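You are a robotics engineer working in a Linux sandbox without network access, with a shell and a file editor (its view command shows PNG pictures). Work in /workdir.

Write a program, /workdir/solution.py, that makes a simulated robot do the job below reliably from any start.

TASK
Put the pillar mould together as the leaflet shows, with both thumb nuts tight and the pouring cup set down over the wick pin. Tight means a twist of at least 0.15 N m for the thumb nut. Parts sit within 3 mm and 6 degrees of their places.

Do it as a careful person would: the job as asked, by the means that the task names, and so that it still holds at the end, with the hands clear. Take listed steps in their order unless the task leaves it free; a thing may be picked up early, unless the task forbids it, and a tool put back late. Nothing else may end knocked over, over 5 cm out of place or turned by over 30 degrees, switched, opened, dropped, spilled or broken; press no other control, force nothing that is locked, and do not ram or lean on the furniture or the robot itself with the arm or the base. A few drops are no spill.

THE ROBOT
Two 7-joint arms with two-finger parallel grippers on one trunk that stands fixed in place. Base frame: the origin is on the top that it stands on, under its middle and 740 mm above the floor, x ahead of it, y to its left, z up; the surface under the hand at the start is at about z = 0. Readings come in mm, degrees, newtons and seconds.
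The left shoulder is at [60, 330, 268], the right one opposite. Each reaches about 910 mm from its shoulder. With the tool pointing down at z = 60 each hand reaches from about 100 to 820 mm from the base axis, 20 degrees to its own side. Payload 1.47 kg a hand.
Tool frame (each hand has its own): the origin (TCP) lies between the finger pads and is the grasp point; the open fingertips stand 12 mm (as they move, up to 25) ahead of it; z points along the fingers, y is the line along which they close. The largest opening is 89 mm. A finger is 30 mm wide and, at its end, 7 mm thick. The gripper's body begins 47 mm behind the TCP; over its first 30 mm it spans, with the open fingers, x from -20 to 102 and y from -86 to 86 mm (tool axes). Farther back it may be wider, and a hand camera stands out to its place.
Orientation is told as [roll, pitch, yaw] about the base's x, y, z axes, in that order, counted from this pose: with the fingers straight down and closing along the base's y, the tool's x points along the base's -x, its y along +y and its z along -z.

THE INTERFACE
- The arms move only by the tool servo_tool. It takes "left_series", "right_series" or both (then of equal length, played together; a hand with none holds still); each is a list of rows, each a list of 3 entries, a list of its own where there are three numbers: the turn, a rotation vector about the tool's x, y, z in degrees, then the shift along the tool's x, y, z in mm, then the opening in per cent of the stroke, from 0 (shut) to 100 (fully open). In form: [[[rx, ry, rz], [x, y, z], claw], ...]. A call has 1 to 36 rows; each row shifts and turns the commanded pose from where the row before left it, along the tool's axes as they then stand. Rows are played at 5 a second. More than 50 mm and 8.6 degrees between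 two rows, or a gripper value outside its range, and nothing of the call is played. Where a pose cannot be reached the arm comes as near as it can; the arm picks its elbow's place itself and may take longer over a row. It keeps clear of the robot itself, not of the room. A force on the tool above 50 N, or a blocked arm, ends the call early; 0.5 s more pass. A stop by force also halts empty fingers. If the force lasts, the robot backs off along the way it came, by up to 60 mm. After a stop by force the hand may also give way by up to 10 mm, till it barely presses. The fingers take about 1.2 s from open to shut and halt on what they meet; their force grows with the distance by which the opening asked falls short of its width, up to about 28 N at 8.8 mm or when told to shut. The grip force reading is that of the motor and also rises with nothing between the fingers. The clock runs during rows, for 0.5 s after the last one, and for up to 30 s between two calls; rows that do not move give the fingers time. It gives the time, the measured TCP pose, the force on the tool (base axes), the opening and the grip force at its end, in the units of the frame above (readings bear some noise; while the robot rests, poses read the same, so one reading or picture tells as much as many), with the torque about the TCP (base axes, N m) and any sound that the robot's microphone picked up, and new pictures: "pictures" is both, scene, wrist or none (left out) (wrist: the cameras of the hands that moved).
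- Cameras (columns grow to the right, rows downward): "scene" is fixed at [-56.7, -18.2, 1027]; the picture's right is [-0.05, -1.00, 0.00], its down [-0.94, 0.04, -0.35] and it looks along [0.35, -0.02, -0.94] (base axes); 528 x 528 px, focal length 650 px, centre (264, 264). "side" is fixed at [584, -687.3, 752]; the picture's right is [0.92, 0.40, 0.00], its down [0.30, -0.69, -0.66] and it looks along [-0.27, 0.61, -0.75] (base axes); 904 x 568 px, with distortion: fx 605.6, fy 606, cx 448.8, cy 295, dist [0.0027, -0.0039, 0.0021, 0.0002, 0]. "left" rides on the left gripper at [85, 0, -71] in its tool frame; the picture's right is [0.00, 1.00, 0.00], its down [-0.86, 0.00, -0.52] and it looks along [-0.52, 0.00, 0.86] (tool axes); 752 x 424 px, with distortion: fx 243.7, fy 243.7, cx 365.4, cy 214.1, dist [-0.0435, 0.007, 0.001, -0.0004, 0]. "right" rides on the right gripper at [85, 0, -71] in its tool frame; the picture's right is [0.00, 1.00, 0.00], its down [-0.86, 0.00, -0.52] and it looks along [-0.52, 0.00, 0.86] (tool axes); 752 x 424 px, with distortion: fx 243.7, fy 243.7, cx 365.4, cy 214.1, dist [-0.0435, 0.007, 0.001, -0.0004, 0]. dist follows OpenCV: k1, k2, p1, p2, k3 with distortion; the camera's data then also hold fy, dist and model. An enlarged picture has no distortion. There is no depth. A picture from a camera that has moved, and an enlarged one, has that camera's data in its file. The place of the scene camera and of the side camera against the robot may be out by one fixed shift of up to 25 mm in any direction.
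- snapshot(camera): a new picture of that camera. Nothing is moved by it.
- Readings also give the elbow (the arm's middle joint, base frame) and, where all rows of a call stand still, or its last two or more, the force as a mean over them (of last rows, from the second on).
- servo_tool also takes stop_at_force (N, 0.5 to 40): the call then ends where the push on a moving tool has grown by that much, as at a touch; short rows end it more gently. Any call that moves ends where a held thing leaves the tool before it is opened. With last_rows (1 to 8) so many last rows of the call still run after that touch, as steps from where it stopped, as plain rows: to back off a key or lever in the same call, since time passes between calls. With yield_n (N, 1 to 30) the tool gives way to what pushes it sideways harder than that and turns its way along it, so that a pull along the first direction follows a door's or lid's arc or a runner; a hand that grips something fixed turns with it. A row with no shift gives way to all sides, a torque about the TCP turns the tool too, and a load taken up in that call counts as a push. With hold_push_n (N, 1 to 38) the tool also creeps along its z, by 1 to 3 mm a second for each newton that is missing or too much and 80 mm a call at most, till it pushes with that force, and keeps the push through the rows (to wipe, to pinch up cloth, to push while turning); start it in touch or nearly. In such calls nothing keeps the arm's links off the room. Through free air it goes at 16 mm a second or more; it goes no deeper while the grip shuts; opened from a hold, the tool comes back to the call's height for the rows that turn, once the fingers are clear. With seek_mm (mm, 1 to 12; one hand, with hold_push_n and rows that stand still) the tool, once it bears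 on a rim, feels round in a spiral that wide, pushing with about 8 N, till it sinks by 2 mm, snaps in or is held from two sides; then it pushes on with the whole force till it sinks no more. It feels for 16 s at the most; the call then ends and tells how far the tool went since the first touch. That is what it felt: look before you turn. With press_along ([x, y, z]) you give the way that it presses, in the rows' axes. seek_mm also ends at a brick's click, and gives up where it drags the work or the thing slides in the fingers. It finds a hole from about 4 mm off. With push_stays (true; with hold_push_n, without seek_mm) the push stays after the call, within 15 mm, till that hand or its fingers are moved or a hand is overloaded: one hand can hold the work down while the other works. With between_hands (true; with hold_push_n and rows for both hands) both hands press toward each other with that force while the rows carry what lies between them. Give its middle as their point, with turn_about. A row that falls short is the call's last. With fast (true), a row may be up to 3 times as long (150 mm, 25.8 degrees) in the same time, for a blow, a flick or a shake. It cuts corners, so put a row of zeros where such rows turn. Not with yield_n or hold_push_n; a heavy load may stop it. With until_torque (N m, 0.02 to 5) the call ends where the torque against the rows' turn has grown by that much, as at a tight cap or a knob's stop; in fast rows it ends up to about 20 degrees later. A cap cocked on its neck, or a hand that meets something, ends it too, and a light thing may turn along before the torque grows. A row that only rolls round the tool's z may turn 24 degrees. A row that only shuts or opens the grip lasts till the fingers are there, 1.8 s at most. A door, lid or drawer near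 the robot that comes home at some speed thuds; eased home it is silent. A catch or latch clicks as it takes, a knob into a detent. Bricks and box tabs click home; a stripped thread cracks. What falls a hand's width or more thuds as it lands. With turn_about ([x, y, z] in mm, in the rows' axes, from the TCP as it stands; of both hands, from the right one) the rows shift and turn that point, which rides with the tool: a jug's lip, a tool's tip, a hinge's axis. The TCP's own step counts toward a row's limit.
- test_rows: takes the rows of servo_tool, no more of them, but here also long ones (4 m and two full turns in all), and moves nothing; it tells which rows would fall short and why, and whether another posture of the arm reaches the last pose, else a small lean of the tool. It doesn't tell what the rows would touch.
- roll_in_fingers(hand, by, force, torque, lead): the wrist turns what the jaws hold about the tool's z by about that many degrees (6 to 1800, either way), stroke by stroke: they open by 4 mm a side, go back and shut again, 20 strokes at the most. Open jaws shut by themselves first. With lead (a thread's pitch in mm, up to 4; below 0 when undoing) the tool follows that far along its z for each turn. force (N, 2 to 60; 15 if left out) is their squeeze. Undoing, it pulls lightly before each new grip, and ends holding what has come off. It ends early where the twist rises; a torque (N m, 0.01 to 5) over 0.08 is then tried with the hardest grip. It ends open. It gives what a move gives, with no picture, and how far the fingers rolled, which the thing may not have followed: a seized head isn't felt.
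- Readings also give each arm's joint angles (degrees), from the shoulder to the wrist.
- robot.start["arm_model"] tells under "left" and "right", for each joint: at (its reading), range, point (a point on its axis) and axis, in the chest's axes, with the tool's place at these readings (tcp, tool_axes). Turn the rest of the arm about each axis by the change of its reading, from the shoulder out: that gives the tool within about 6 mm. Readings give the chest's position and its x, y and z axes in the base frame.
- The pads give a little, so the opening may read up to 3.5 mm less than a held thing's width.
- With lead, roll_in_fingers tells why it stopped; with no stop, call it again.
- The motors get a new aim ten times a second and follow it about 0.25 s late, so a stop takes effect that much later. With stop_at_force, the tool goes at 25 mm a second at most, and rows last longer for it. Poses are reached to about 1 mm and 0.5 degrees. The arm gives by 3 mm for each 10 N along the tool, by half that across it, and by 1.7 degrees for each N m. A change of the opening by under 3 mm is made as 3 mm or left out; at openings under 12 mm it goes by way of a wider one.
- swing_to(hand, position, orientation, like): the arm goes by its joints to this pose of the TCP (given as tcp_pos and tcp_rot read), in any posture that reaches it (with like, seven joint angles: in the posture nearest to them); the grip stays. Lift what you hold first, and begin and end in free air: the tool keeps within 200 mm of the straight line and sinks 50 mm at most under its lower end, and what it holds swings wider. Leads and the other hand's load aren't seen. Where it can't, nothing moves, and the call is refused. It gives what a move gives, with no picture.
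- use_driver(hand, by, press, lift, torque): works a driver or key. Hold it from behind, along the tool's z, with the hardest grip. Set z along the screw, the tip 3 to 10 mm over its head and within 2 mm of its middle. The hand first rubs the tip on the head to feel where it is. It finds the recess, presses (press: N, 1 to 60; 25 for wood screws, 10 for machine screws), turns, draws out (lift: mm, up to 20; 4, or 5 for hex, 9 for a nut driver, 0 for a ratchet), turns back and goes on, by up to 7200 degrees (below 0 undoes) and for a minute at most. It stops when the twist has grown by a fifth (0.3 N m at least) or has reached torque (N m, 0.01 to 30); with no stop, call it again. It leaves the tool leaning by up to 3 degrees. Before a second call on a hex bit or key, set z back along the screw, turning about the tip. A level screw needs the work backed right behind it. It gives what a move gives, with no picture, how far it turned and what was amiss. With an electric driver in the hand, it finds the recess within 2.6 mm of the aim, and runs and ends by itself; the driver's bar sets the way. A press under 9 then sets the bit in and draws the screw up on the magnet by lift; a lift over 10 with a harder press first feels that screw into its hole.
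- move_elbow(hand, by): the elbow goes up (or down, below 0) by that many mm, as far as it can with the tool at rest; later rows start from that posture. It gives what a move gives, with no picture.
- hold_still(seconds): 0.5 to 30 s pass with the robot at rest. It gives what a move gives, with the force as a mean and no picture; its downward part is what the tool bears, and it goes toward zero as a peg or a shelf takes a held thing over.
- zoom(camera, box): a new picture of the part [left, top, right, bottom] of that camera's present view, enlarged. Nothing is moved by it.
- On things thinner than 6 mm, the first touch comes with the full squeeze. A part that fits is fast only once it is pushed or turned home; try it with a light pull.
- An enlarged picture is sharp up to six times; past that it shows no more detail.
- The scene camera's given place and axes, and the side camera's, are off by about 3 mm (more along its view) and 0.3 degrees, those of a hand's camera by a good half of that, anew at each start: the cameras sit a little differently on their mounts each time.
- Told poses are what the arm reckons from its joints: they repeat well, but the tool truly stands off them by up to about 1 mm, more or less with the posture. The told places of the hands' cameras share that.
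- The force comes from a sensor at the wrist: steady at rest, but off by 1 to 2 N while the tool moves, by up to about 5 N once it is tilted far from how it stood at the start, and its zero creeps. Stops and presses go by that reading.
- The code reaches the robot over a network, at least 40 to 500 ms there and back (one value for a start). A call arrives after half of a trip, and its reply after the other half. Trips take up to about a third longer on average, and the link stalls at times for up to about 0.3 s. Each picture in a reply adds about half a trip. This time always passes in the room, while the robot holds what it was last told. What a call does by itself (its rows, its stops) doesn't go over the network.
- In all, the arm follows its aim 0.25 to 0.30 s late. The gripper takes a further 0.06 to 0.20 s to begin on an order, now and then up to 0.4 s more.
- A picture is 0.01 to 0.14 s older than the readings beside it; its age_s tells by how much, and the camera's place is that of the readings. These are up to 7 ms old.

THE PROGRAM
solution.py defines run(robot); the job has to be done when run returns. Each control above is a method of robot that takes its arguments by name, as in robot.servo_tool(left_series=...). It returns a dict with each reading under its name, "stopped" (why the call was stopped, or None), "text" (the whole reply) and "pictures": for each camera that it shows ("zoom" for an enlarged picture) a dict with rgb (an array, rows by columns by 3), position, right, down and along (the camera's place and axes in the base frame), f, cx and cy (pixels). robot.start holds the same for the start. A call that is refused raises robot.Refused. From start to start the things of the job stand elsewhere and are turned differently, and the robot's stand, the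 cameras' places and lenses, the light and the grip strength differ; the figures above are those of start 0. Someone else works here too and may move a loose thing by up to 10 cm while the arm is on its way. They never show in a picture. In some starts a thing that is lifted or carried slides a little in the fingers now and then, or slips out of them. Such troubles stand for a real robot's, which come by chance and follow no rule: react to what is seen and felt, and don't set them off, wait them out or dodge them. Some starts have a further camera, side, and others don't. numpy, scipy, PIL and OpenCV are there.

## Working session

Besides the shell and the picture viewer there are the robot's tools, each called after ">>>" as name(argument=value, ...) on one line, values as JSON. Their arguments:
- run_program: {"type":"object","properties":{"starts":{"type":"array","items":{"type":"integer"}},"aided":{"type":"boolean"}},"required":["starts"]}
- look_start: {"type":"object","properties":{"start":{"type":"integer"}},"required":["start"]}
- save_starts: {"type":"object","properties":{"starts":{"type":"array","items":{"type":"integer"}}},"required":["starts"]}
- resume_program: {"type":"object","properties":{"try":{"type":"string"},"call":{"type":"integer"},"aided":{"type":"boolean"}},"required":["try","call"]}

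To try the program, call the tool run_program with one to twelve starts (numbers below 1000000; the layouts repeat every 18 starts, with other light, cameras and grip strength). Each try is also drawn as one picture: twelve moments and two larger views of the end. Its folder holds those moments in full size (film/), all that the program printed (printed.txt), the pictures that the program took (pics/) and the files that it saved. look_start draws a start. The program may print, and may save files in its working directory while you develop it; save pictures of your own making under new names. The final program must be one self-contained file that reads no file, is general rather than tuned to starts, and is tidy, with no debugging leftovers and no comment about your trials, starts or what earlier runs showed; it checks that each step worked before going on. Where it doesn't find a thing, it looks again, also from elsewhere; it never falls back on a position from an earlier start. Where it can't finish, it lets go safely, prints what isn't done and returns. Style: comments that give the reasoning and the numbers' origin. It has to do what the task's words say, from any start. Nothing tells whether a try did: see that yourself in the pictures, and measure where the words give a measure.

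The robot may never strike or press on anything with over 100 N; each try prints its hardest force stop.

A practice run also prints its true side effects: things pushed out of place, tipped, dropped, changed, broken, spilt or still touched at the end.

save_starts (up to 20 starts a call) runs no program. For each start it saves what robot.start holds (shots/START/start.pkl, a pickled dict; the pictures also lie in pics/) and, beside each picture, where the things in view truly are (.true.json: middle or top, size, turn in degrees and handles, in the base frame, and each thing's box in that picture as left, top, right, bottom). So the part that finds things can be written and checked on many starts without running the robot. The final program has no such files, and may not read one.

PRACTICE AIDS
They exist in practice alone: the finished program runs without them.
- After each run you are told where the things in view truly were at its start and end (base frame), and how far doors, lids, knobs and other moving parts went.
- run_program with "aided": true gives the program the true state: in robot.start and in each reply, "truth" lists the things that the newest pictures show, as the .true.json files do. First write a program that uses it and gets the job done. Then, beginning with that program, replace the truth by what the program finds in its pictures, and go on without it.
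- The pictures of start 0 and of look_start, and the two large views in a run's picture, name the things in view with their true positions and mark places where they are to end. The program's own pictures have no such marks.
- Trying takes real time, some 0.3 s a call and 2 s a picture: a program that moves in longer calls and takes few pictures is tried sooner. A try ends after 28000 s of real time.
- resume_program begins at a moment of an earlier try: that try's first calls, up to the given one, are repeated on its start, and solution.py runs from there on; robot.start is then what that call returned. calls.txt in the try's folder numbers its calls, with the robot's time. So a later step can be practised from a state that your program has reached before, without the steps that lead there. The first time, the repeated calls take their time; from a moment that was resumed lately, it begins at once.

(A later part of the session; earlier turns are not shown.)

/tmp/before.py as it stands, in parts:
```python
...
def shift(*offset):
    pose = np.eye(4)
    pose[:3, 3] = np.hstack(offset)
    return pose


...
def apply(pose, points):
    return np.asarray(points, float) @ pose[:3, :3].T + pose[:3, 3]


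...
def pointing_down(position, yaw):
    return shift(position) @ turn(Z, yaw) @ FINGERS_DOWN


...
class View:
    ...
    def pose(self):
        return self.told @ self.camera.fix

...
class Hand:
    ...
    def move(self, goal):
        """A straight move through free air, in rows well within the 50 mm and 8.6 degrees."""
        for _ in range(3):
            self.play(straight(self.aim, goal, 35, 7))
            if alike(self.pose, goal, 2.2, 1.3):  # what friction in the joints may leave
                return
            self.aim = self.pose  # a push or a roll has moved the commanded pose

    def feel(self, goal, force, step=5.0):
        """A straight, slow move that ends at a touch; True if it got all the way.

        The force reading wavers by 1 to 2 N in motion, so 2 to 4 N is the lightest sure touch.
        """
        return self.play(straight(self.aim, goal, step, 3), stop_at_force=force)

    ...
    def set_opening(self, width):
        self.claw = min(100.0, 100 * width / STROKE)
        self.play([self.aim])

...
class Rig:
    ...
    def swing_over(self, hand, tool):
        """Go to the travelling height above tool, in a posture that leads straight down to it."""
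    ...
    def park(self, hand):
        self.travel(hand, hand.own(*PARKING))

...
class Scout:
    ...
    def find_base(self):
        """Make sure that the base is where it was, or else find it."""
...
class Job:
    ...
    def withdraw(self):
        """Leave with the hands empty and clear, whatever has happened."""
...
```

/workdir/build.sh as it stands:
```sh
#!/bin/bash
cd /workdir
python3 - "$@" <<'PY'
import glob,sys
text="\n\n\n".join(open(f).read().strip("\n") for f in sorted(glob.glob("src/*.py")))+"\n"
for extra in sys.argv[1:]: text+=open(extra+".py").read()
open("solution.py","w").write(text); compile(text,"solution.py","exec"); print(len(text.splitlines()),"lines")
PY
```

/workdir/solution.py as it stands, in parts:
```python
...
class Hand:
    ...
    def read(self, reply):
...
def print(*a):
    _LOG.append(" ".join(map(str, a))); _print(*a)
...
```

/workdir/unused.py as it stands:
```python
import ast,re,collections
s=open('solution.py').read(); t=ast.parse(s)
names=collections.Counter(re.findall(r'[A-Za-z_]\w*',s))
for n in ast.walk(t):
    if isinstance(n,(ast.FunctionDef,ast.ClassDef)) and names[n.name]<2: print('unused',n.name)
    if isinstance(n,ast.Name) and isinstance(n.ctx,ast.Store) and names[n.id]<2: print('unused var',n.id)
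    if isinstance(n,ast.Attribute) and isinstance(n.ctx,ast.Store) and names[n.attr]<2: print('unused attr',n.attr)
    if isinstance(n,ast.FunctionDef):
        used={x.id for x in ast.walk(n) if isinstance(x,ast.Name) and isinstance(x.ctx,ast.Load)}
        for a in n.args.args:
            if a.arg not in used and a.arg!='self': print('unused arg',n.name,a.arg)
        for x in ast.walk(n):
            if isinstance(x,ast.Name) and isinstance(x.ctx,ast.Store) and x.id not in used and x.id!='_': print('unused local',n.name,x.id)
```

```bash
cd /workdir && ls runs/070_start152 runs/070_start152/film | head -30; grep -rl "dropped" runs/*/*.txt 2>/dev/null | head; sed -n '503,508p;536,544p' runs/070_start152/log.txt | cut -c1-230; echo; sed -n '107,113p' runs/070_start152/log.txt | cut -c1-230; echo; grep -A2 -B2 DROP runs/070_start151/log.txt | cut -c1-200
```

```text
runs/070_start152:
calls.txt
film
film.png
fits.pkl
log.txt
pics
printed.txt
solution.py

runs/070_start152/film:
00_0s.png
01_33s.png
02_67s.png
03_105s.png
04_156s.png
05_220s.png
06_314s.png
07_432s.png
08_594s.png
09_694s.png
10_813s.png
11_941s.png
#442 t789 feel<pick R (352.3,-189.7,66.0) (0.0,0.1,-89.7) F(0.1,0.2,-0.4) Tz-0.01 w46.0 stop=15
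#443 t790 move<rise R (352.3,-189.8,192.9) (0.0,0.1,-89.7) F(0.0,0.3,-0.4) Tz-0.02 w46.0
#444 t792 move<fit_part R (352.8,-189.5,205.8) (1.5,-7.4,-90.2) F(-0.2,0.3,-0.4) Tz-0.01 w46.0
DROP top plate at [ 337. -102.  204.]
#445 t795 fit_part<work R (336.8,-102.1,204.8) (1.5,-7.6,-90.3) F(-0.3,0.6,0.2) Tz-0.02 w0.0 ['heard: thud']
#446 t797 set_opening<read R (336.7,-102.1,204.7) (1.5,-7.6,-90.3) F(-0.3,0.6,0.2) Tz-0.02 w56.4
#476 t839 move<pick L (341.0,-133.5,67.1) (-0.9,5.5,92.0) F(-0.6,0.1,0.5) Tz0.02 w55.6
#477 t840 feel<pick L (341.1,-134.0,59.1) (-0.9,5.5,92.0) F(-0.6,-0.2,0.4) Tz0.02 w55.6 stop=4
#478 t842 feel<pick L (341.7,-135.6,39.0) (-0.9,5.5,92.0) F(-0.4,0.0,0.2) Tz0.02 w55.6 stop=4
#479 t844 set_opening<pick L (341.9,-135.2,39.8) (-1.2,5.2,91.8) F(-0.8,-0.2,0.7) Tz0.02 w46.0
#480 t846 feel<pick L (341.7,-136.3,69.1) (-1.0,5.1,91.8) F(-1.0,0.8,0.3) Tz0.01 w46.0 stop=15
#481 t848 move<rise L (341.2,-135.6,197.8) (-0.8,5.0,91.8) F(-0.6,0.1,0.2) Tz0.01 w46.0
#482 t848 swing<swing_along L (341.6,-135.9,198.7) (-0.9,5.0,91.8) F(-0.6,-0.2,0.5) Tz0.02 w0.0 q[54, 12, 4, 108, 1, 55, -30] STOP  the held thing left the tool; the commanded pose is now the
#483 t851 set_opening<read L (341.6,-135.9,198.7) (-0.9,5.0,91.8) F(-0.6,-0.1,0.6) Tz0.02 w56.4
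Setback while trying to fit the top plate: the top plate has slipped out of the fingers.

#101 t178 set_opening<pick R (191.3,68.8,89.3) (-0.1,0.1,123.0) F(0.1,0.3,0.2) Tz-0.01 w46.4
#102 t180 feel<pick R (191.9,68.2,118.4) (0.0,0.1,123.0) F(-0.3,0.1,-1.2) Tz-0.01 w46.4 stop=15
#103 t182 move<rise R (191.2,67.5,248.4) (0.0,0.1,123.1) F(-0.1,0.4,-1.0) Tz-0.02 w46.4
#104 t184 move<fit_part R (191.3,69.1,260.9) (13.7,10.0,125.7) F(-0.1,0.2,-0.8) Tz-0.01 w46.4
DROP mould half at [221.  59. 261.]
#105 t187 fit_part<work R (221.9,58.9,260.6) (13.7,10.0,125.7) F(-0.1,0.4,0.1) Tz-0.01 w0.0 ['heard: thud']
#106 t189 set_opening<read R (222.0,58.9,260.5) (13.7,10.0,125.7) F(-0.1,0.4,-0.1) Tz-0.01 w60.4

#101 t160 move<rise L (225.2,-111.5,248.9) (-0.1,0.0,44.6) F(-0.1,0.2,-1.2) Tz0.0 w46.8
#102 t161 move<fit_part L (225.7,-111.5,260.9) (11.7,4.1,45.2) F(0.0,0.1,-1.0) Tz0.01 w46.8
DROP mould half at [ 264. -100.  261.]
#103 t164 fit_part<work L (263.8,-100.5,261.0) (11.9,3.8,45.2) F(-0.1,0.1,-0.4) Tz0.01 w0.0 ['heard: thud']
#104 t166 set_opening<read L (263.8,-100.5,260.9) (11.9,3.8,45.2) F(0.0,0.1,-0.4) Tz0.0 w59.5
--
#254 t407 move<rise L (298.0,-320.9,193.6) (0.1,0.1,89.9) F(-0.1,0.6,0.0) Tz-0.02 w55.9
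#255 t408 move<fit_part L (298.2,-320.5,205.1) (-2.1,2.8,89.9) F(-0.2,0.1,-0.4) Tz-0.01 w55.9
DROP clamp collar at [ 321. -232.  204.]
#256 t412 fit_part<work L (320.9,-231.4,204.9) (-2.2,3.0,89.8) F(0.2,0.5,-0.2) Tz-0.01 w0.0
#257 t414 set_opening<read L (320.9,-231.4,204.9) (-2.2,3.0,89.8) F(0.2,0.5,-0.1) Tz0.0 w65.5
--
#335 t520 move<rise R (402.3,-289.9,192.1) (0.2,-0.1,90.1) F(0.3,0.3,-0.5) Tz-0.02 w46.0
#336 t521 move<fit_part R (402.5,-290.6,205.0) (-0.4,6.1,89.9) F(0.2,0.2,-0.5) Tz-0.03 w46.0
DROP top plate at [ 401. -280.  204.]
#337 t524 fit_part<work R (400.5,-280.5,204.9) (-0.4,6.1,89.9) F(0.1,0.2,0.2) Tz-0.03 w0.0 ['heard: thud']
#338 t526 set_opening<read R (400.5,-280.5,204.8) (-0.4,6.1,89.9) F(0.2,0.2,0.1) Tz-0.03 w55.9
```

View /workdir/runs/070_start152/film.png

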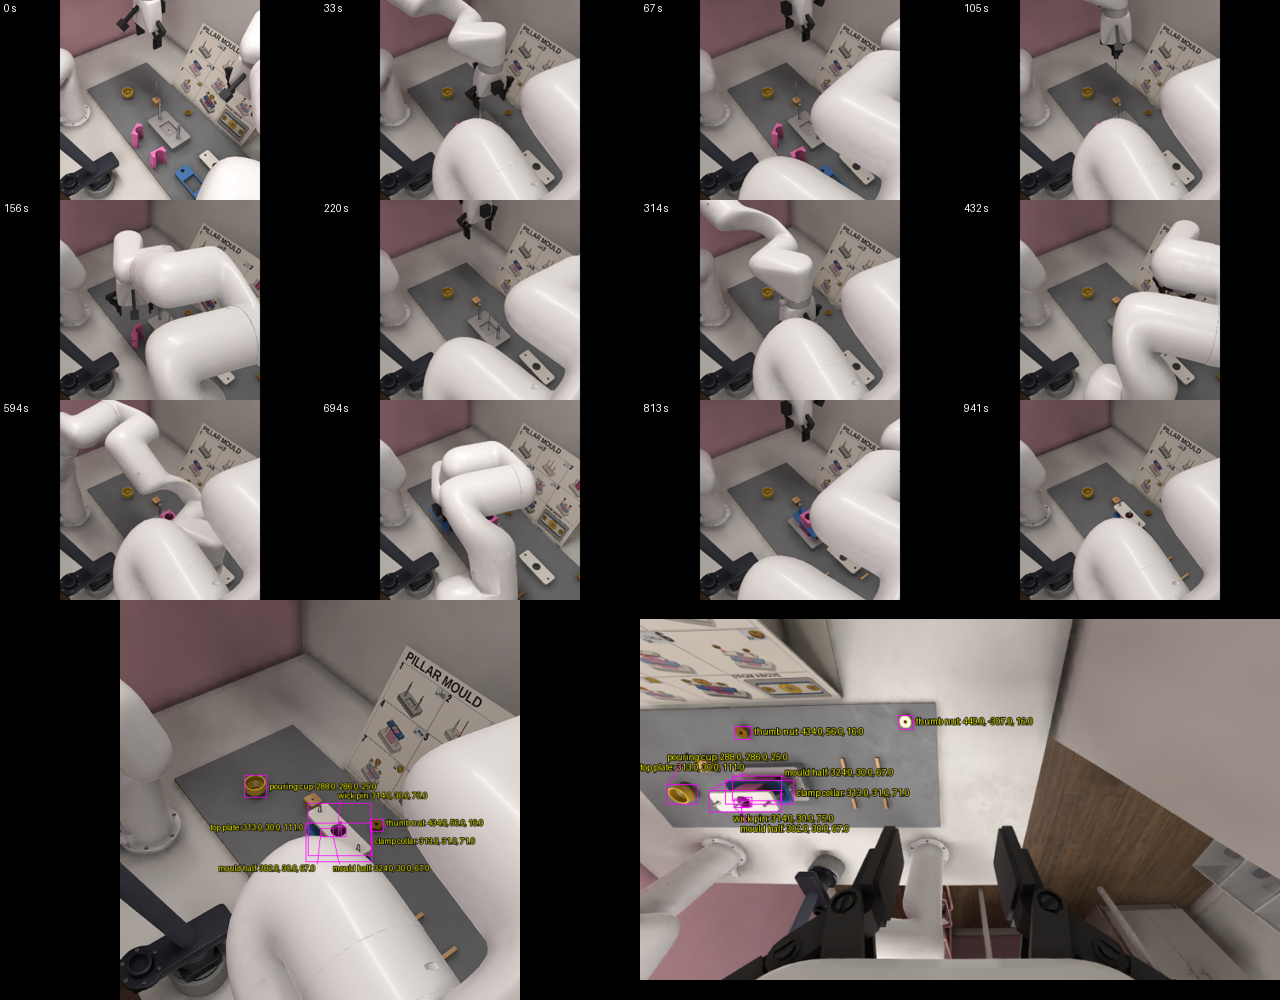

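```bash
cd /workdir && awk 'length>100' src/*.py; python3 unused.py; ./build.sh && cp solution.py final_c.py && cp -r src src_071 && diff final_b.py final_c.py; grep -n -i -E "open\(|pickle|truth|debug|trial|\bruns?\b|start [0-9]|TODO" solution.py; grep -c "print(" solution.py
```

```text
unused arg _fall job
unused __getattr__
2612 lines
1426,1430c1426,1431
<         """The pose of a part. A lying pin's height is less sure in pictures than the top's."""
<         support = self.support(part.middle)
<         if part.shape is PIN and abs(part.tilt - 90) < 3 and part.middle[2] < support + 5.5:
<             return resting(PIN, levelled(part).pose, part.middle, support).pose
<         return part.pose
---
>         """The pose of a part. For one that has fallen over and lies flat on the top, the
>         fingertips need its height more exactly than pictures give it."""
>         rest = resting(part.shape, levelled(part).pose, part.middle, self.support(part.middle))
>         lies_flat = (part.tilt > 25 and alike(rest.pose, part.pose, math.inf, 3)
>                      and part.middle[2] < rest.middle[2] + 3.5)  # not on the 4 mm pin
>         return rest.pose if lies_flat else part.pose
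1551,1552c1552,1553
<         """The least gap around the gripper while it shuts on that width."""
<         openings = (width, width + PLAY)
---
>         """The least gap around the gripper while it shuts on that width, or stays shut."""
>         openings = (width, width + PLAY) if width else (0,)
2272:    def run(self):
2325:        """Run the nut down its stud till it takes the torque, and check that it is down."""
2611:def run(robot):
2612:    Job(robot).run()
4
```

>>> run_program(starts=[224,225,226,227,228,229,230,231,232])

```text
start 224: the program ran to its end; ended at 916 s after 462 calls; force stops 0; side effects: none; picture: runs/071_start224/film.png
truly, at the start (base frame, mm): wick pin middle [363.0, 180.0, 75.0], turned -90.0 degrees; mould half middle [201.0, -57.0, 49.0], turned -4.0 degrees; mould half middle [195.0, 63.0, 49.0], turned 33.0 degrees; clamp collar middle [248.0, -190.0, 21.0], turned -90.0 degrees; top plate middle [353.0, -190.0, 21.0], turned -90.0 degrees; pouring cup middle [288.0, 286.0, 25.0], turned 157.0 degrees; thumb nut middle [434.0, 56.0, 16.0], turned -137.0 degrees; thumb nut middle [449.0, -307.0, 16.0], turned -21.0 degrees; mould base middle [313.0, 30.0, 70.0], turned -90.0 degrees; grey work board middle [323.0, 30.0, 17.0], turned -90.0 degrees; pillar mould leaflet middle [590.0, 30.0, 133.0], turned -90.0 degrees
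truly, at the end (base frame, mm): wick pin middle [312.0, 31.0, 75.0], turned -120.0 degrees; mould half middle [323.0, 30.0, 67.0], turned -90.0 degrees; mould half middle [301.0, 31.0, 67.0], turned 90.0 degrees; clamp collar middle [312.0, 31.0, 71.0], turned -90.0 degrees; top plate middle [312.0, 31.0, 111.0], turned 90.0 degrees; pouring cup middle [313.0, 30.0, 124.0], turned -113.0 degrees; thumb nut middle [312.0, -26.0, 122.0], turned -157.0 degrees; thumb nut middle [312.0, 86.0, 122.0], turned 53.0 degrees
The mould is put together, both nuts are tight and the cup is on.

start 225: the program ran to its end; ended at 1016 s after 511 calls; force stops 0; side effects: none; picture: runs/071_start225/film.png
truly, at the start (base frame, mm): wick pin middle [413.0, 180.0, 75.0], turned -90.0 degrees; mould half middle [257.0, 357.0, 49.0], turned 119.0 degrees; mould half middle [261.0, 266.0, 49.0], turned 99.0 degrees; clamp collar middle [298.0, -190.0, 21.0], turned -90.0 degrees; top plate middle [403.0, -190.0, 21.0], turned -90.0 degrees; pouring cup middle [460.0, 294.0, 25.0], turned -77.0 degrees; thumb nut middle [465.0, -61.0, 16.0], turned -84.0 degrees; thumb nut middle [465.0, -259.0, 16.0], turned 106.0 degrees; mould base middle [363.0, 30.0, 70.0], turned -90.0 degrees; grey work board middle [373.0, 30.0, 17.0], turned -90.0 degrees; pillar mould leaflet middle [646.0, 40.0, 133.0], turned -90.0 degrees
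truly, at the end (base frame, mm): wick pin middle [363.0, 30.0, 75.0], turned -120.0 degrees; mould half middle [374.0, 30.0, 67.0], turned -90.0 degrees; mould half middle [352.0, 30.0, 67.0], turned 90.0 degrees; clamp collar middle [363.0, 30.0, 71.0], turned -90.0 degrees; top plate middle [363.0, 30.0, 111.0], turned 90.0 degrees; pouring cup middle [364.0, 31.0, 124.0], turned 164.0 degrees; thumb nut middle [363.0, 86.0, 122.0], turned -142.0 degrees; thumb nut middle [363.0, -26.0, 122.0], turned 87.0 degrees
Setback while trying to fit the first thumb nut: the thumb nut has slipped out of the fingers.
The mould is put together, both nuts are tight and the cup is on.

start 226: the program ran to its end; ended at 907 s after 447 calls; force stops 0; side effects: none; picture: runs/071_start226/film.png
truly, at the start (base frame, mm): wick pin middle [413.0, 180.0, 75.0], turned -90.0 degrees; mould half middle [234.0, 50.0, 20.0], turned 162.0 degrees; mould half middle [232.0, 174.0, 49.0], turned 127.0 degrees; clamp collar middle [298.0, -190.0, 21.0], turned -90.0 degrees; top plate middle [403.0, -190.0, 21.0], turned -90.0 degrees; pouring cup middle [382.0, 303.0, 25.0], turned -100.0 degrees; thumb nut middle [467.0, 35.0, 16.0], turned -167.0 degrees; thumb nut middle [351.0, -295.0, 16.0], turned -62.0 degrees; mould base middle [363.0, 30.0, 70.0], turned -90.0 degrees; grey work board middle [373.0, 30.0, 17.0], turned -90.0 degrees; pillar mould leaflet middle [650.0, 51.0, 133.0], turned -90.0 degrees
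truly, at the end (base frame, mm): wick pin middle [363.0, 30.0, 75.0], turned -120.0 degrees; mould half middle [374.0, 30.0, 67.0], turned -90.0 degrees; mould half middle [351.0, 30.0, 67.0], turned 90.0 degrees; clamp collar middle [363.0, 30.0, 71.0], turned -90.0 degrees; top plate middle [363.0, 30.0, 111.0], turned 90.0 degrees; pouring cup middle [363.0, 30.0, 124.0], turned -160.0 degrees; thumb nut middle [363.0, -26.0, 122.0], turned 85.0 degrees; thumb nut middle [363.0, 86.0, 122.0], turned -19.0 degrees
The mould is put together, both nuts are tight and the cup is on.

start 227: the program ran to its end; ended at 1121 s after 565 calls; force stops 0; side effects: none; picture: runs/071_start227/film.png
truly, at the start (base frame, mm): wick pin middle [363.0, 180.0, 75.0], turned -90.0 degrees; mould half middle [193.0, 333.0, 49.0], turned -169.0 degrees; mould half middle [204.0, 236.0, 49.0], turned 120.0 degrees; clamp collar middle [248.0, -190.0, 21.0], turned -90.0 degrees; top plate middle [353.0, -190.0, 21.0], turned -90.0 degrees; pouring cup middle [436.0, 338.0, 25.0], turned 70.0 degrees; thumb nut middle [405.0, -110.0, 16.0], turned 71.0 degrees; thumb nut middle [410.0, -196.0, 16.0], turned 103.0 degrees; pillar mould leaflet middle [596.0, 6.0, 133.0], turned -89.0 degrees; mould base middle [313.0, 30.0, 70.0], turned -90.0 degrees; grey work board middle [323.0, 30.0, 17.0], turned -90.0 degrees
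truly, at the end (base frame, mm): wick pin middle [313.0, 30.0, 75.0], turned -121.0 degrees; mould half middle [325.0, 30.0, 67.0], turned -90.0 degrees; mould half middle [303.0, 30.0, 67.0], turned 90.0 degrees; clamp collar middle [314.0, 30.0, 71.0], turned -90.0 degrees; top plate middle [314.0, 30.0, 111.0], turned 90.0 degrees; pouring cup middle [314.0, 30.0, 124.0], turned 100.0 degrees; thumb nut middle [313.0, -26.0, 122.0], turned -12.0 degrees; thumb nut middle [313.0, 86.0, 122.0], turned 56.0 degrees
Setback while trying to fit the first mould half: the mould half has slipped out of the fingers.
Setback while trying to fit the top plate: the top plate has slipped out of the fingers.
The mould is put together, both nuts are tight and the cup is on.

start 228: the program ran to its end; ended at 979 s after 425 calls; force stops 0; side effects: none; picture: runs/071_start228/film.png
truly, at the start (base frame, mm): wick pin middle [413.0, 230.0, 75.0], turned -90.0 degrees; mould half middle [270.0, 27.0, 49.0], turned 123.0 degrees; mould half middle [253.0, 205.0, 49.0], turned 62.0 degrees; clamp collar middle [298.0, -140.0, 21.0], turned -90.0 degrees; top plate middle [403.0, -140.0, 21.0], turned -90.0 degrees; pouring cup middle [478.0, 404.0, 25.0], turned 75.0 degrees; thumb nut middle [461.0, 31.0, 16.0], turned -3.0 degrees; thumb nut middle [331.0, -247.0, 16.0], turned 114.0 degrees; pillar mould leaflet middle [640.0, 80.0, 133.0], turned -90.0 degrees; mould base middle [363.0, 80.0, 70.0], turned -90.0 degrees; grey work board middle [373.0, 80.0, 17.0], turned -90.0 degrees
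truly, at the end (base frame, mm): wick pin middle [362.0, 81.0, 75.0], turned -118.0 degrees; mould half middle [372.0, 82.0, 67.0], turned -88.0 degrees; mould half middle [350.0, 81.0, 67.0], turned 91.0 degrees; clamp collar middle [362.0, 81.0, 71.0], turned -88.0 degrees; top plate middle [362.0, 81.0, 111.0], turned 91.0 degrees; pouring cup middle [362.0, 81.0, 124.0], turned 106.0 degrees; thumb nut middle [363.0, 25.0, 122.0], turned -31.0 degrees; thumb nut middle [360.0, 137.0, 122.0], turned -118.0 degrees
The mould is put together, both nuts are tight and the cup is on.

start 229: the program ran to its end; ended at 870 s after 423 calls; force stops 0; side effects: none; picture: runs/071_start229/film.png
truly, at the start (base frame, mm): wick pin middle [413.0, 30.0, 75.0], turned -90.0 degrees; mould half middle [250.0, 44.0, 49.0], turned -134.0 degrees; mould half middle [261.0, -30.0, 49.0], turned 138.0 degrees; clamp collar middle [298.0, -340.0, 21.0], turned -90.0 degrees; top plate middle [403.0, -340.0, 21.0], turned -90.0 degrees; pouring cup middle [356.0, 197.0, 25.0], turned -131.0 degrees; thumb nut middle [514.0, -170.0, 16.0], turned -23.0 degrees; thumb nut middle [531.0, -376.0, 16.0], turned 132.0 degrees; pillar mould leaflet middle [640.0, -120.0, 133.0], turned -90.0 degrees; mould base middle [363.0, -120.0, 70.0], turned -90.0 degrees; grey work board middle [373.0, -120.0, 17.0], turned -90.0 degrees
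truly, at the end (base frame, mm): wick pin middle [362.0, -120.0, 75.0], turned -90.0 degrees; mould half middle [373.0, -120.0, 67.0], turned -90.0 degrees; mould half middle [351.0, -120.0, 67.0], turned 90.0 degrees; clamp collar middle [362.0, -120.0, 71.0], turned 90.0 degrees; top plate middle [362.0, -120.0, 111.0], turned 90.0 degrees; pouring cup middle [362.0, -120.0, 124.0], turned 169.0 degrees; thumb nut middle [362.0, -176.0, 122.0], turned 164.0 degrees; thumb nut middle [362.0, -64.0, 122.0], turned -95.0 degrees
The mould is put together, both nuts are tight and the cup is on.

start 230: the program ran to its end; ended at 1015 s after 471 calls; force stops 0; side effects: none; picture: runs/071_start230/film.png
truly, at the start (base frame, mm): wick pin middle [363.0, 230.0, 75.0], turned -90.0 degrees; mould half middle [185.0, 273.0, 49.0], turned -46.0 degrees; mould half middle [167.0, 145.0, 49.0], turned -90.0 degrees; clamp collar middle [248.0, -140.0, 21.0], turned -90.0 degrees; top plate middle [353.0, -140.0, 21.0], turned -90.0 degrees; pouring cup middle [374.0, 393.0, 25.0], turned -141.0 degrees; thumb nut middle [412.0, 14.0, 16.0], turned -101.0 degrees; thumb nut middle [434.0, -247.0, 16.0], turned -142.0 degrees; pillar mould leaflet middle [595.0, 103.0, 133.0], turned -89.0 degrees; mould base middle [313.0, 80.0, 70.0], turned -90.0 degrees; grey work board middle [323.0, 80.0, 17.0], turned -90.0 degrees
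truly, at the end (base frame, mm): wick pin middle [313.0, 80.0, 75.0], turned -118.0 degrees; mould half middle [324.0, 80.0, 67.0], turned -90.0 degrees; mould half middle [302.0, 80.0, 67.0], turned 90.0 degrees; clamp collar middle [313.0, 80.0, 71.0], turned -90.0 degrees; top plate middle [313.0, 80.0, 111.0], turned 90.0 degrees; pouring cup middle [313.0, 80.0, 124.0], turned 159.0 degrees; thumb nut middle [313.0, 136.0, 122.0], turned -127.0 degrees; thumb nut middle [313.0, 24.0, 122.0], turned -134.0 degrees
The mould is put together, both nuts are tight and the cup is on.

start 231: the program ran to its end; ended at 1176 s after 552 calls; force stops 0; side effects: none; picture: runs/071_start231/film.png
truly, at the start (base frame, mm): wick pin middle [363.0, 230.0, 75.0], turned -90.0 degrees; mould half middle [182.0, -72.0, 49.0], turned -128.0 degrees; mould half middle [149.0, 13.0, 17.0], turned -15.0 degrees; clamp collar middle [248.0, -140.0, 21.0], turned -90.0 degrees; top plate middle [353.0, -140.0, 21.0], turned -90.0 degrees; pouring cup middle [425.0, 397.0, 25.0], turned 158.0 degrees; thumb nut middle [436.0, -7.0, 16.0], turned 72.0 degrees; thumb nut middle [467.0, -246.0, 16.0], turned -60.0 degrees; pillar mould leaflet middle [590.0, 80.0, 133.0], turned -90.0 degrees; mould base middle [313.0, 80.0, 70.0], turned -90.0 degrees; grey work board middle [323.0, 80.0, 17.0], turned -90.0 degrees
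truly, at the end (base frame, mm): wick pin middle [312.0, 80.0, 75.0], turned -120.0 degrees; mould half middle [324.0, 80.0, 67.0], turned -90.0 degrees; mould half middle [301.0, 79.0, 67.0], turned 90.0 degrees; clamp collar middle [313.0, 80.0, 71.0], turned -90.0 degrees; top plate middle [313.0, 80.0, 111.0], turned 90.0 degrees; pouring cup middle [313.0, 80.0, 124.0], turned 45.0 degrees; thumb nut middle [313.0, 136.0, 122.0], turned 74.0 degrees; thumb nut middle [312.0, 24.0, 122.0], turned -26.0 degrees
Setback while trying to fit the second mould half: the mould half has slipped out of the fingers.
The mould is put together, both nuts are tight and the cup is on.

start 232: the program ran to its end; ended at 898 s after 455 calls; force stops 0; side effects: none; picture: runs/071_start232/film.png
truly, at the start (base frame, mm): wick pin middle [363.0, 130.0, 75.0], turned -90.0 degrees; mould half middle [205.0, 46.0, 49.0], turned 154.0 degrees; mould half middle [186.0, 189.0, 49.0], turned -45.0 degrees; clamp collar middle [248.0, -240.0, 21.0], turned -90.0 degrees; top plate middle [353.0, -240.0, 21.0], turned -90.0 degrees; pouring cup middle [410.0, 225.0, 25.0], turned -105.0 degrees; thumb nut middle [447.0, -15.0, 16.0], turned 105.0 degrees; thumb nut middle [471.0, -273.0, 16.0], turned 17.0 degrees; pillar mould leaflet middle [601.0, -59.0, 133.0], turned -90.0 degrees; mould base middle [313.0, -20.0, 70.0], turned -90.0 degrees; grey work board middle [323.0, -20.0, 17.0], turned -90.0 degrees
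truly, at the end (base frame, mm): wick pin middle [312.0, -20.0, 75.0], turned -91.0 degrees; mould half middle [324.0, -20.0, 67.0], turned -91.0 degrees; mould half middle [301.0, -19.0, 67.0], turned 90.0 degrees; clamp collar middle [312.0, -19.0, 71.0], turned -91.0 degrees; top plate middle [313.0, -20.0, 111.0], turned -91.0 degrees; pouring cup middle [313.0, -20.0, 124.0], turned 104.0 degrees; thumb nut middle [312.0, -76.0, 122.0], turned 177.0 degrees; thumb nut middle [313.0, 36.0, 122.0], turned 32.0 degrees
The mould is put together, both nuts are tight and the cup is on.
```

```bash
cd /workdir && cat > xp4.py <<'EOF'


# ======== practice only: slide the base, to see whether the marked places follow it ========
def run(robot):
    job = Job(robot); job.scout.find_base(); hand = job.hands[0]; b = job.bench
    start = pointing_down(apply(b.base.pose, (105, 0, 0)) * (1, 1, 0) + 42 * Z, -90)
    job.rig.park(hand.other); job.rig.swing_over(hand, start); hand.set_opening(0)
    hand.feel(start, 4); print(hand.feel(shift(-50 * b.base.pose[:3, 0]) @ start, 15), hand.force)
    hand.move(shift(8 * b.base.pose[:3, 0]) @ hand.aim); job.withdraw()
EOF
./build.sh xp4
```

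```text
2621 lines
```

>>> run_program(starts=[12], aided=true)

```text
start 12: the program ran to its end; ended at 39 s after 16 calls; force stops 0; side effects: none; picture: runs/072_start12/film.png
truly, at the start (base frame, mm): wick pin middle [413.0, 230.0, 75.0], turned -90.0 degrees; mould half middle [270.0, 27.0, 49.0], turned 123.0 degrees; mould half middle [253.0, 205.0, 49.0], turned 62.0 degrees; clamp collar middle [298.0, -140.0, 21.0], turned -90.0 degrees; top plate middle [403.0, -140.0, 21.0], turned -90.0 degrees; pouring cup middle [478.0, 404.0, 25.0], turned 75.0 degrees; thumb nut middle [461.0, 31.0, 16.0], turned -3.0 degrees; thumb nut middle [331.0, -247.0, 16.0], turned 114.0 degrees; mould base middle [363.0, 80.0, 70.0], turned -90.0 degrees; grey work board middle [373.0, 80.0, 17.0], turned -90.0 degrees; pillar mould leaflet middle [640.0, 80.0, 133.0], turned -90.0 degrees
truly, at the end (base frame, mm): wick pin middle [413.0, 230.0, 75.0], turned -90.0 degrees; mould half middle [270.0, 27.0, 49.0], turned 123.0 degrees; mould half middle [253.0, 205.0, 49.0], turned 62.0 degrees; clamp collar middle [298.0, -140.0, 21.0], turned -90.0 degrees; top plate middle [403.0, -140.0, 21.0], turned -90.0 degrees; pouring cup middle [478.0, 404.0, 25.0], turned 75.0 degrees; thumb nut middle [461.0, 31.0, 16.0], turned -3.0 degrees; thumb nut middle [331.0, -247.0, 16.0], turned 114.0 degrees
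False [0.  0.5 0.1]
```

```bash
cd /workdir && cp final_c.py solution.py && python3 -c "
from PIL import Image; import glob
f=sorted(glob.glob('runs/*_start12/film.png'))[-1]; im=Image.open(f); print(f,im.size)
im.crop((100,600,1280,1000)).save('v/marks.png')"
```

```text
runs/072_start12/film.png (1280, 1000)
```

View /workdir/v/marks.png

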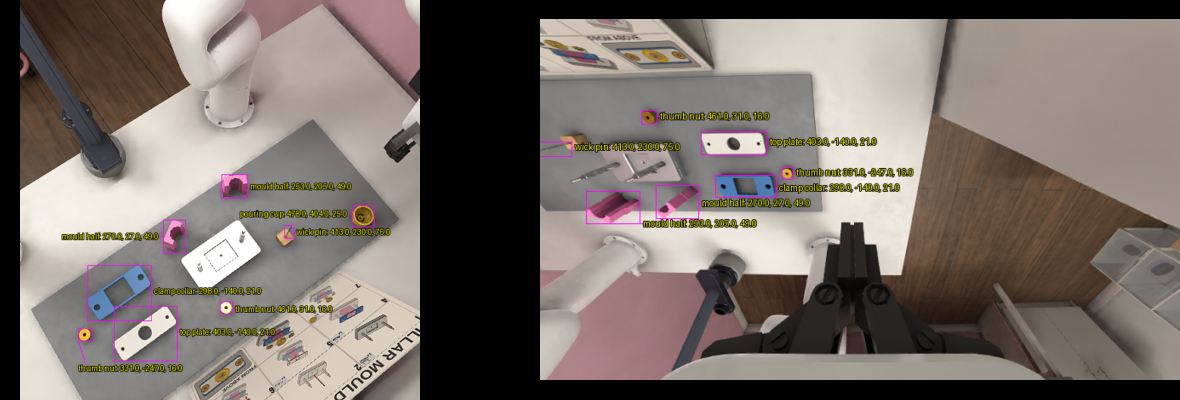

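```bash
cd /workdir && cmp solution.py final_c.py && echo same
```

```text
same
```

>>> run_program(starts=[233,234,235,236,237,238,239,240,241])

```text
start 233: the program ran to its end; ended at 925 s after 480 calls; force stops 0; side effects: none; picture: runs/073_start233/film.png
truly, at the start (base frame, mm): wick pin middle [363.0, 80.0, 75.0], turned -90.0 degrees; mould half middle [266.0, 268.0, 49.0], turned 75.0 degrees; mould half middle [172.0, -18.0, 49.0], turned 160.0 degrees; clamp collar middle [248.0, -290.0, 21.0], turned -90.0 degrees; top plate middle [353.0, -290.0, 21.0], turned -90.0 degrees; pouring cup middle [274.0, 169.0, 25.0], turned 178.0 degrees; thumb nut middle [435.0, -76.0, 16.0], turned 118.0 degrees; thumb nut middle [357.0, -392.0, 16.0], turned -23.0 degrees; mould base middle [313.0, -70.0, 70.0], turned -90.0 degrees; pillar mould leaflet middle [594.0, -70.0, 133.0], turned -89.0 degrees; grey work board middle [323.0, -70.0, 17.0], turned -90.0 degrees
truly, at the end (base frame, mm): wick pin middle [312.0, -69.0, 75.0], turned -120.0 degrees; mould half middle [323.0, -69.0, 67.0], turned -90.0 degrees; mould half middle [301.0, -69.0, 67.0], turned 90.0 degrees; clamp collar middle [312.0, -69.0, 71.0], turned 90.0 degrees; top plate middle [312.0, -69.0, 111.0], turned -90.0 degrees; pouring cup middle [312.0, -69.0, 124.0], turned 107.0 degrees; thumb nut middle [312.0, -125.0, 122.0], turned 96.0 degrees; thumb nut middle [312.0, -13.0, 122.0], turned 23.0 degrees
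Setback while trying to fit the second mould half: the left arm has no posture for a pose.
Setback while trying to fit the second mould half: the left arm has no posture for a pose.
Setback while trying to fit the second mould half: the mould half has slipped out of the fingers.
The mould is put together, both nuts are tight and the cup is on.

start 234: the program ran to its end; ended at 915 s after 428 calls; force stops 0; side effects: none; picture: runs/073_start234/film.png
truly, at the start (base frame, mm): wick pin middle [413.0, 80.0, 75.0], turned -90.0 degrees; mould half middle [295.0, 269.0, 49.0], turned 142.0 degrees; mould half middle [234.0, -104.0, 49.0], turned -166.0 degrees; clamp collar middle [298.0, -290.0, 21.0], turned -90.0 degrees; top plate middle [403.0, -290.0, 21.0], turned -90.0 degrees; pouring cup middle [461.0, 184.0, 25.0], turned 28.0 degrees; thumb nut middle [457.0, -33.0, 16.0], turned 145.0 degrees; thumb nut middle [491.0, -408.0, 16.0], turned 124.0 degrees; mould base middle [363.0, -70.0, 70.0], turned -90.0 degrees; grey work board middle [373.0, -70.0, 17.0], turned -90.0 degrees; pillar mould leaflet middle [646.0, -57.0, 133.0], turned -90.0 degrees
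truly, at the end (base frame, mm): wick pin middle [363.0, -70.0, 75.0], turned -120.0 degrees; mould half middle [352.0, -70.0, 67.0], turned 90.0 degrees; mould half middle [374.0, -70.0, 67.0], turned -90.0 degrees; clamp collar middle [363.0, -70.0, 71.0], turned -90.0 degrees; top plate middle [363.0, -70.0, 111.0], turned -90.0 degrees; pouring cup middle [364.0, -70.0, 124.0], turned -62.0 degrees; thumb nut middle [363.0, -14.0, 122.0], turned 99.0 degrees; thumb nut middle [363.0, -126.0, 122.0], turned 161.0 degrees
The mould is put together, both nuts are tight and the cup is on.

start 235: the program ran to its end; ended at 998 s after 497 calls; force stops 0; side effects: none; picture: runs/073_start235/film.png
truly, at the start (base frame, mm): wick pin middle [413.0, 180.0, 75.0], turned -90.0 degrees; mould half middle [223.0, -45.0, 49.0], turned -137.0 degrees; mould half middle [224.0, 248.0, 49.0], turned 103.0 degrees; clamp collar middle [298.0, -190.0, 21.0], turned -90.0 degrees; top plate middle [403.0, -190.0, 21.0], turned -90.0 degrees; pouring cup middle [349.0, 339.0, 25.0], turned -142.0 degrees; thumb nut middle [495.0, -86.0, 16.0], turned -179.0 degrees; thumb nut middle [540.0, -253.0, 12.0], turned 96.0 degrees; mould base middle [363.0, 30.0, 70.0], turned -90.0 degrees; grey work board middle [373.0, 30.0, 17.0], turned -90.0 degrees; pillar mould leaflet middle [649.0, 34.0, 133.0], turned -90.0 degrees
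truly, at the end (base frame, mm): wick pin middle [364.0, 30.0, 75.0], turned -120.0 degrees; mould half middle [375.0, 30.0, 67.0], turned -90.0 degrees; mould half middle [352.0, 30.0, 67.0], turned 90.0 degrees; clamp collar middle [364.0, 30.0, 71.0], turned -90.0 degrees; top plate middle [364.0, 30.0, 111.0], turned -90.0 degrees; pouring cup middle [364.0, 30.0, 124.0], turned -51.0 degrees; thumb nut middle [363.0, -26.0, 122.0], turned 131.0 degrees; thumb nut middle [364.0, 86.0, 122.0], turned 26.0 degrees
The mould is put together, both nuts are tight and the cup is on.

start 236: the program ran to its end; ended at 1416 s after 843 calls; force stops 0; side effects: none; picture: runs/073_start236/film.png
truly, at the start (base frame, mm): wick pin middle [363.0, 230.0, 75.0], turned -90.0 degrees; mould half middle [252.0, 414.0, 49.0], turned -14.0 degrees; mould half middle [207.0, 122.0, 49.0], turned -76.0 degrees; clamp collar middle [248.0, -140.0, 21.0], turned -90.0 degrees; top plate middle [353.0, -140.0, 21.0], turned -90.0 degrees; pouring cup middle [384.0, 308.0, 25.0], turned -46.0 degrees; thumb nut middle [422.0, 8.0, 16.0], turned 140.0 degrees; thumb nut middle [355.0, -238.0, 16.0], turned -66.0 degrees; pillar mould leaflet middle [590.0, 80.0, 133.0], turned -90.0 degrees; mould base middle [313.0, 80.0, 70.0], turned -90.0 degrees; grey work board middle [323.0, 80.0, 17.0], turned -90.0 degrees
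truly, at the end (base frame, mm): wick pin middle [313.0, 80.0, 75.0], turned -136.0 degrees; mould half middle [325.0, 80.0, 67.0], turned -90.0 degrees; mould half middle [302.0, 80.0, 67.0], turned 90.0 degrees; clamp collar middle [314.0, 80.0, 71.0], turned -90.0 degrees; top plate middle [314.0, 80.0, 111.0], turned -90.0 degrees; pouring cup middle [314.0, 80.0, 124.0], turned -52.0 degrees; thumb nut middle [313.0, 24.0, 122.0], turned 151.0 degrees; thumb nut middle [313.0, 136.0, 122.0], turned -21.0 degrees
Setback while trying to fit the wick pin: the wick pin does not go home.
Setback while trying to fit the first mould half: the mould half has slipped out of the fingers.
Setback while trying to fit the second mould half: the mould half has slipped out of the fingers.
Setback while trying to fit the second mould half: the fingers touched something beside the mould half.
Setback while trying to fit the second thumb nut: the thumb nut has slipped out of the fingers.
The mould is put together, both nuts are tight and the cup is on.

start 237: the program ran to its end; ended at 1382 s after 718 calls; force stops 0; side effects: none; picture: runs/073_start237/film.png
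truly, at the start (base frame, mm): wick pin middle [413.0, 230.0, 75.0], turned -90.0 degrees; mould half middle [259.0, 242.0, 49.0], turned 48.0 degrees; mould half middle [250.0, 321.0, 49.0], turned -33.0 degrees; clamp collar middle [298.0, -140.0, 21.0], turned -90.0 degrees; top plate middle [403.0, -140.0, 21.0], turned -90.0 degrees; pouring cup middle [330.0, 325.0, 25.0], turned -125.0 degrees; thumb nut middle [499.0, -26.0, 16.0], turned 152.0 degrees; thumb nut middle [531.0, -190.0, 16.0], turned -22.0 degrees; mould base middle [363.0, 80.0, 70.0], turned -90.0 degrees; grey work board middle [373.0, 80.0, 17.0], turned -90.0 degrees; pillar mould leaflet middle [644.0, 102.0, 133.0], turned -91.0 degrees
truly, at the end (base frame, mm): wick pin middle [363.0, 80.0, 75.0], turned -91.0 degrees; mould half middle [374.0, 80.0, 67.0], turned -90.0 degrees; mould half middle [352.0, 80.0, 67.0], turned 90.0 degrees; clamp collar middle [363.0, 79.0, 71.0], turned -90.0 degrees; top plate middle [363.0, 80.0, 111.0], turned 90.0 degrees; pouring cup middle [362.0, 80.0, 124.0], turned -35.0 degrees; thumb nut middle [363.0, 136.0, 122.0], turned -171.0 degrees; thumb nut middle [363.0, 24.0, 122.0], turned 48.0 degrees
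Setback while trying to fit the first thumb nut: the thumb nut has slipped out of the fingers.
Setback while trying to fit the second thumb nut: the left arm finds no way to a pose.
Setback while trying to fit the second thumb nut: the thumb nut has slipped out of the fingers.
Setback while trying to fit the second thumb nut: the thumb nut has slipped out of the fingers.
The mould is put together, both nuts are tight and the cup is on.

start 238: the program ran to its end; ended at 955 s after 471 calls; force stops 0; side effects: none; picture: runs/073_start238/film.png
truly, at the start (base frame, mm): wick pin middle [413.0, 230.0, 75.0], turned -90.0 degrees; mould half middle [239.0, -8.0, 49.0], turned 100.0 degrees; mould half middle [159.0, 262.0, 11.0], turned 56.0 degrees; clamp collar middle [298.0, -140.0, 21.0], turned -90.0 degrees; top plate middle [403.0, -140.0, 21.0], turned -90.0 degrees; pouring cup middle [401.0, 361.0, 25.0], turned 139.0 degrees; thumb nut middle [452.0, 187.0, 16.0], turned 151.0 degrees; thumb nut middle [460.0, -192.0, 16.0], turned -136.0 degrees; pillar mould leaflet middle [646.0, 83.0, 133.0], turned -92.0 degrees; mould base middle [363.0, 80.0, 70.0], turned -90.0 degrees; grey work board middle [373.0, 80.0, 17.0], turned -90.0 degrees
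truly, at the end (base frame, mm): wick pin middle [362.0, 80.0, 75.0], turned -119.0 degrees; mould half middle [373.0, 80.0, 67.0], turned -89.0 degrees; mould half middle [351.0, 80.0, 67.0], turned 90.0 degrees; clamp collar middle [362.0, 80.0, 71.0], turned -90.0 degrees; top plate middle [362.0, 81.0, 111.0], turned -89.0 degrees; pouring cup middle [362.0, 80.0, 124.0], turned -10.0 degrees; thumb nut middle [361.0, 136.0, 122.0], turned 165.0 degrees; thumb nut middle [363.0, 24.0, 122.0], turned -35.0 degrees
The mould is put together, both nuts are tight and the cup is on.

start 239: the program ran to its end; ended at 1087 s after 463 calls; force stops 0; side effects: none; picture: runs/073_start239/film.png
truly, at the start (base frame, mm): wick pin middle [413.0, 230.0, 75.0], turned -90.0 degrees; mould half middle [250.0, 39.0, 49.0], turned 99.0 degrees; mould half middle [240.0, 387.0, 49.0], turned -125.0 degrees; clamp collar middle [298.0, -140.0, 21.0], turned -90.0 degrees; top plate middle [403.0, -140.0, 21.0], turned -90.0 degrees; pouring cup middle [514.0, 359.0, 25.0], turned 116.0 degrees; thumb nut middle [442.0, 161.0, 16.0], turned -58.0 degrees; thumb nut middle [433.0, -249.0, 16.0], turned -17.0 degrees; pillar mould leaflet middle [650.0, 77.0, 133.0], turned -90.0 degrees; mould base middle [363.0, 80.0, 70.0], turned -90.0 degrees; grey work board middle [373.0, 80.0, 17.0], turned -90.0 degrees
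truly, at the end (base frame, mm): wick pin middle [362.0, 80.0, 75.0], turned -120.0 degrees; mould half middle [351.0, 80.0, 67.0], turned 90.0 degrees; mould half middle [373.0, 80.0, 67.0], turned -90.0 degrees; clamp collar middle [362.0, 80.0, 71.0], turned -90.0 degrees; top plate middle [362.0, 80.0, 111.0], turned 90.0 degrees; pouring cup middle [362.0, 80.0, 124.0], turned 86.0 degrees; thumb nut middle [362.0, 136.0, 122.0], turned -9.0 degrees; thumb nut middle [362.0, 24.0, 122.0], turned 22.0 degrees
The mould is put together, both nuts are tight and the cup is on.

start 240: the program ran to its end; ended at 960 s after 519 calls; force stops 0; side effects: none; picture: runs/073_start240/film.png
truly, at the start (base frame, mm): wick pin middle [413.0, 30.0, 75.0], turned -90.0 degrees; mould half middle [261.0, -64.0, 49.0], turned 117.0 degrees; mould half middle [251.0, 164.0, 49.0], turned 131.0 degrees; clamp collar middle [298.0, -340.0, 21.0], turned -90.0 degrees; top plate middle [403.0, -340.0, 21.0], turned -90.0 degrees; pouring cup middle [506.0, 161.0, 25.0], turned -80.0 degrees; thumb nut middle [488.0, -47.0, 16.0], turned 89.0 degrees; thumb nut middle [483.0, -410.0, 16.0], turned -117.0 degrees; mould base middle [363.0, -120.0, 70.0], turned -90.0 degrees; grey work board middle [373.0, -120.0, 17.0], turned -90.0 degrees; pillar mould leaflet middle [650.0, -112.0, 133.0], turned -91.0 degrees
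truly, at the end (base frame, mm): wick pin middle [363.0, -120.0, 75.0], turned -78.0 degrees; mould half middle [352.0, -120.0, 67.0], turned 90.0 degrees; mould half middle [374.0, -120.0, 67.0], turned -90.0 degrees; clamp collar middle [363.0, -120.0, 71.0], turned 90.0 degrees; top plate middle [363.0, -120.0, 111.0], turned -90.0 degrees; pouring cup middle [363.0, -120.0, 124.0], turned -109.0 degrees; thumb nut middle [362.0, -64.0, 122.0], turned 130.0 degrees; thumb nut middle [363.0, -176.0, 122.0], turned -78.0 degrees
Setback while trying to fit the first mould half: the first mould half is not on its seat.
The mould is put together, both nuts are tight and the cup is on.

start 241: the program ran to its end; ended at 896 s after 426 calls; force stops 0; side effects: none; picture: runs/073_start241/film.png
truly, at the start (base frame, mm): wick pin middle [413.0, 80.0, 75.0], turned -90.0 degrees; mould half middle [221.0, -116.0, 49.0], turned -45.0 degrees; mould half middle [230.0, 19.0, 49.0], turned -17.0 degrees; clamp collar middle [298.0, -290.0, 21.0], turned -90.0 degrees; top plate middle [403.0, -290.0, 21.0], turned -90.0 degrees; pouring cup middle [368.0, 150.0, 25.0], turned -46.0 degrees; thumb nut middle [506.0, -34.0, 16.0], turned 52.0 degrees; thumb nut middle [410.0, -403.0, 16.0], turned 47.0 degrees; pillar mould leaflet middle [640.0, -70.0, 133.0], turned -90.0 degrees; mould base middle [363.0, -70.0, 70.0], turned -90.0 degrees; grey work board middle [373.0, -70.0, 17.0], turned -90.0 degrees
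truly, at the end (base frame, mm): wick pin middle [363.0, -70.0, 75.0], turned -120.0 degrees; mould half middle [351.0, -70.0, 67.0], turned 90.0 degrees; mould half middle [373.0, -71.0, 67.0], turned -90.0 degrees; clamp collar middle [363.0, -70.0, 71.0], turned -90.0 degrees; top plate middle [363.0, -71.0, 111.0], turned -90.0 degrees; pouring cup middle [363.0, -70.0, 124.0], turned -135.0 degrees; thumb nut middle [363.0, -15.0, 122.0], turned -54.0 degrees; thumb nut middle [362.0, -127.0, 122.0], turned 86.0 degrees
The mould is put together, both nuts are tight and the cup is on.
```

```bash
cd /workdir && cmp solution.py final_c.py && echo same && wc -l solution.py && python3 -c "import ast;ast.parse(open('solution.py').read());print('parses')" && ls runs | tail -20
```

```text
same
2612 solution.py
parses
070_start155
071_start224
071_start225
071_start226
071_start227
071_start228
071_start229
071_start230
071_start231
071_start232
072_start12
073_start233
073_start234
073_start235
073_start236
073_start237
073_start238
073_start239
073_start240
073_start241
```

```bash
cd /workdir && ls runs/073_start236/ && cat runs/073_start236/printed.txt | head -80
```

```text
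calls.txt
film
film.png
pics
printed.txt
solution.py
Setback while trying to fit the wick pin: the wick pin does not go home.
Setback while trying to fit the first mould half: the mould half has slipped out of the fingers.
Setback while trying to fit the second mould half: the mould half has slipped out of the fingers.
Setback while trying to fit the second mould half: the fingers touched something beside the mould half.
Setback while trying to fit the second thumb nut: the thumb nut has slipped out of the fingers.
The mould is put together, both nuts are tight and the cup is on.
```

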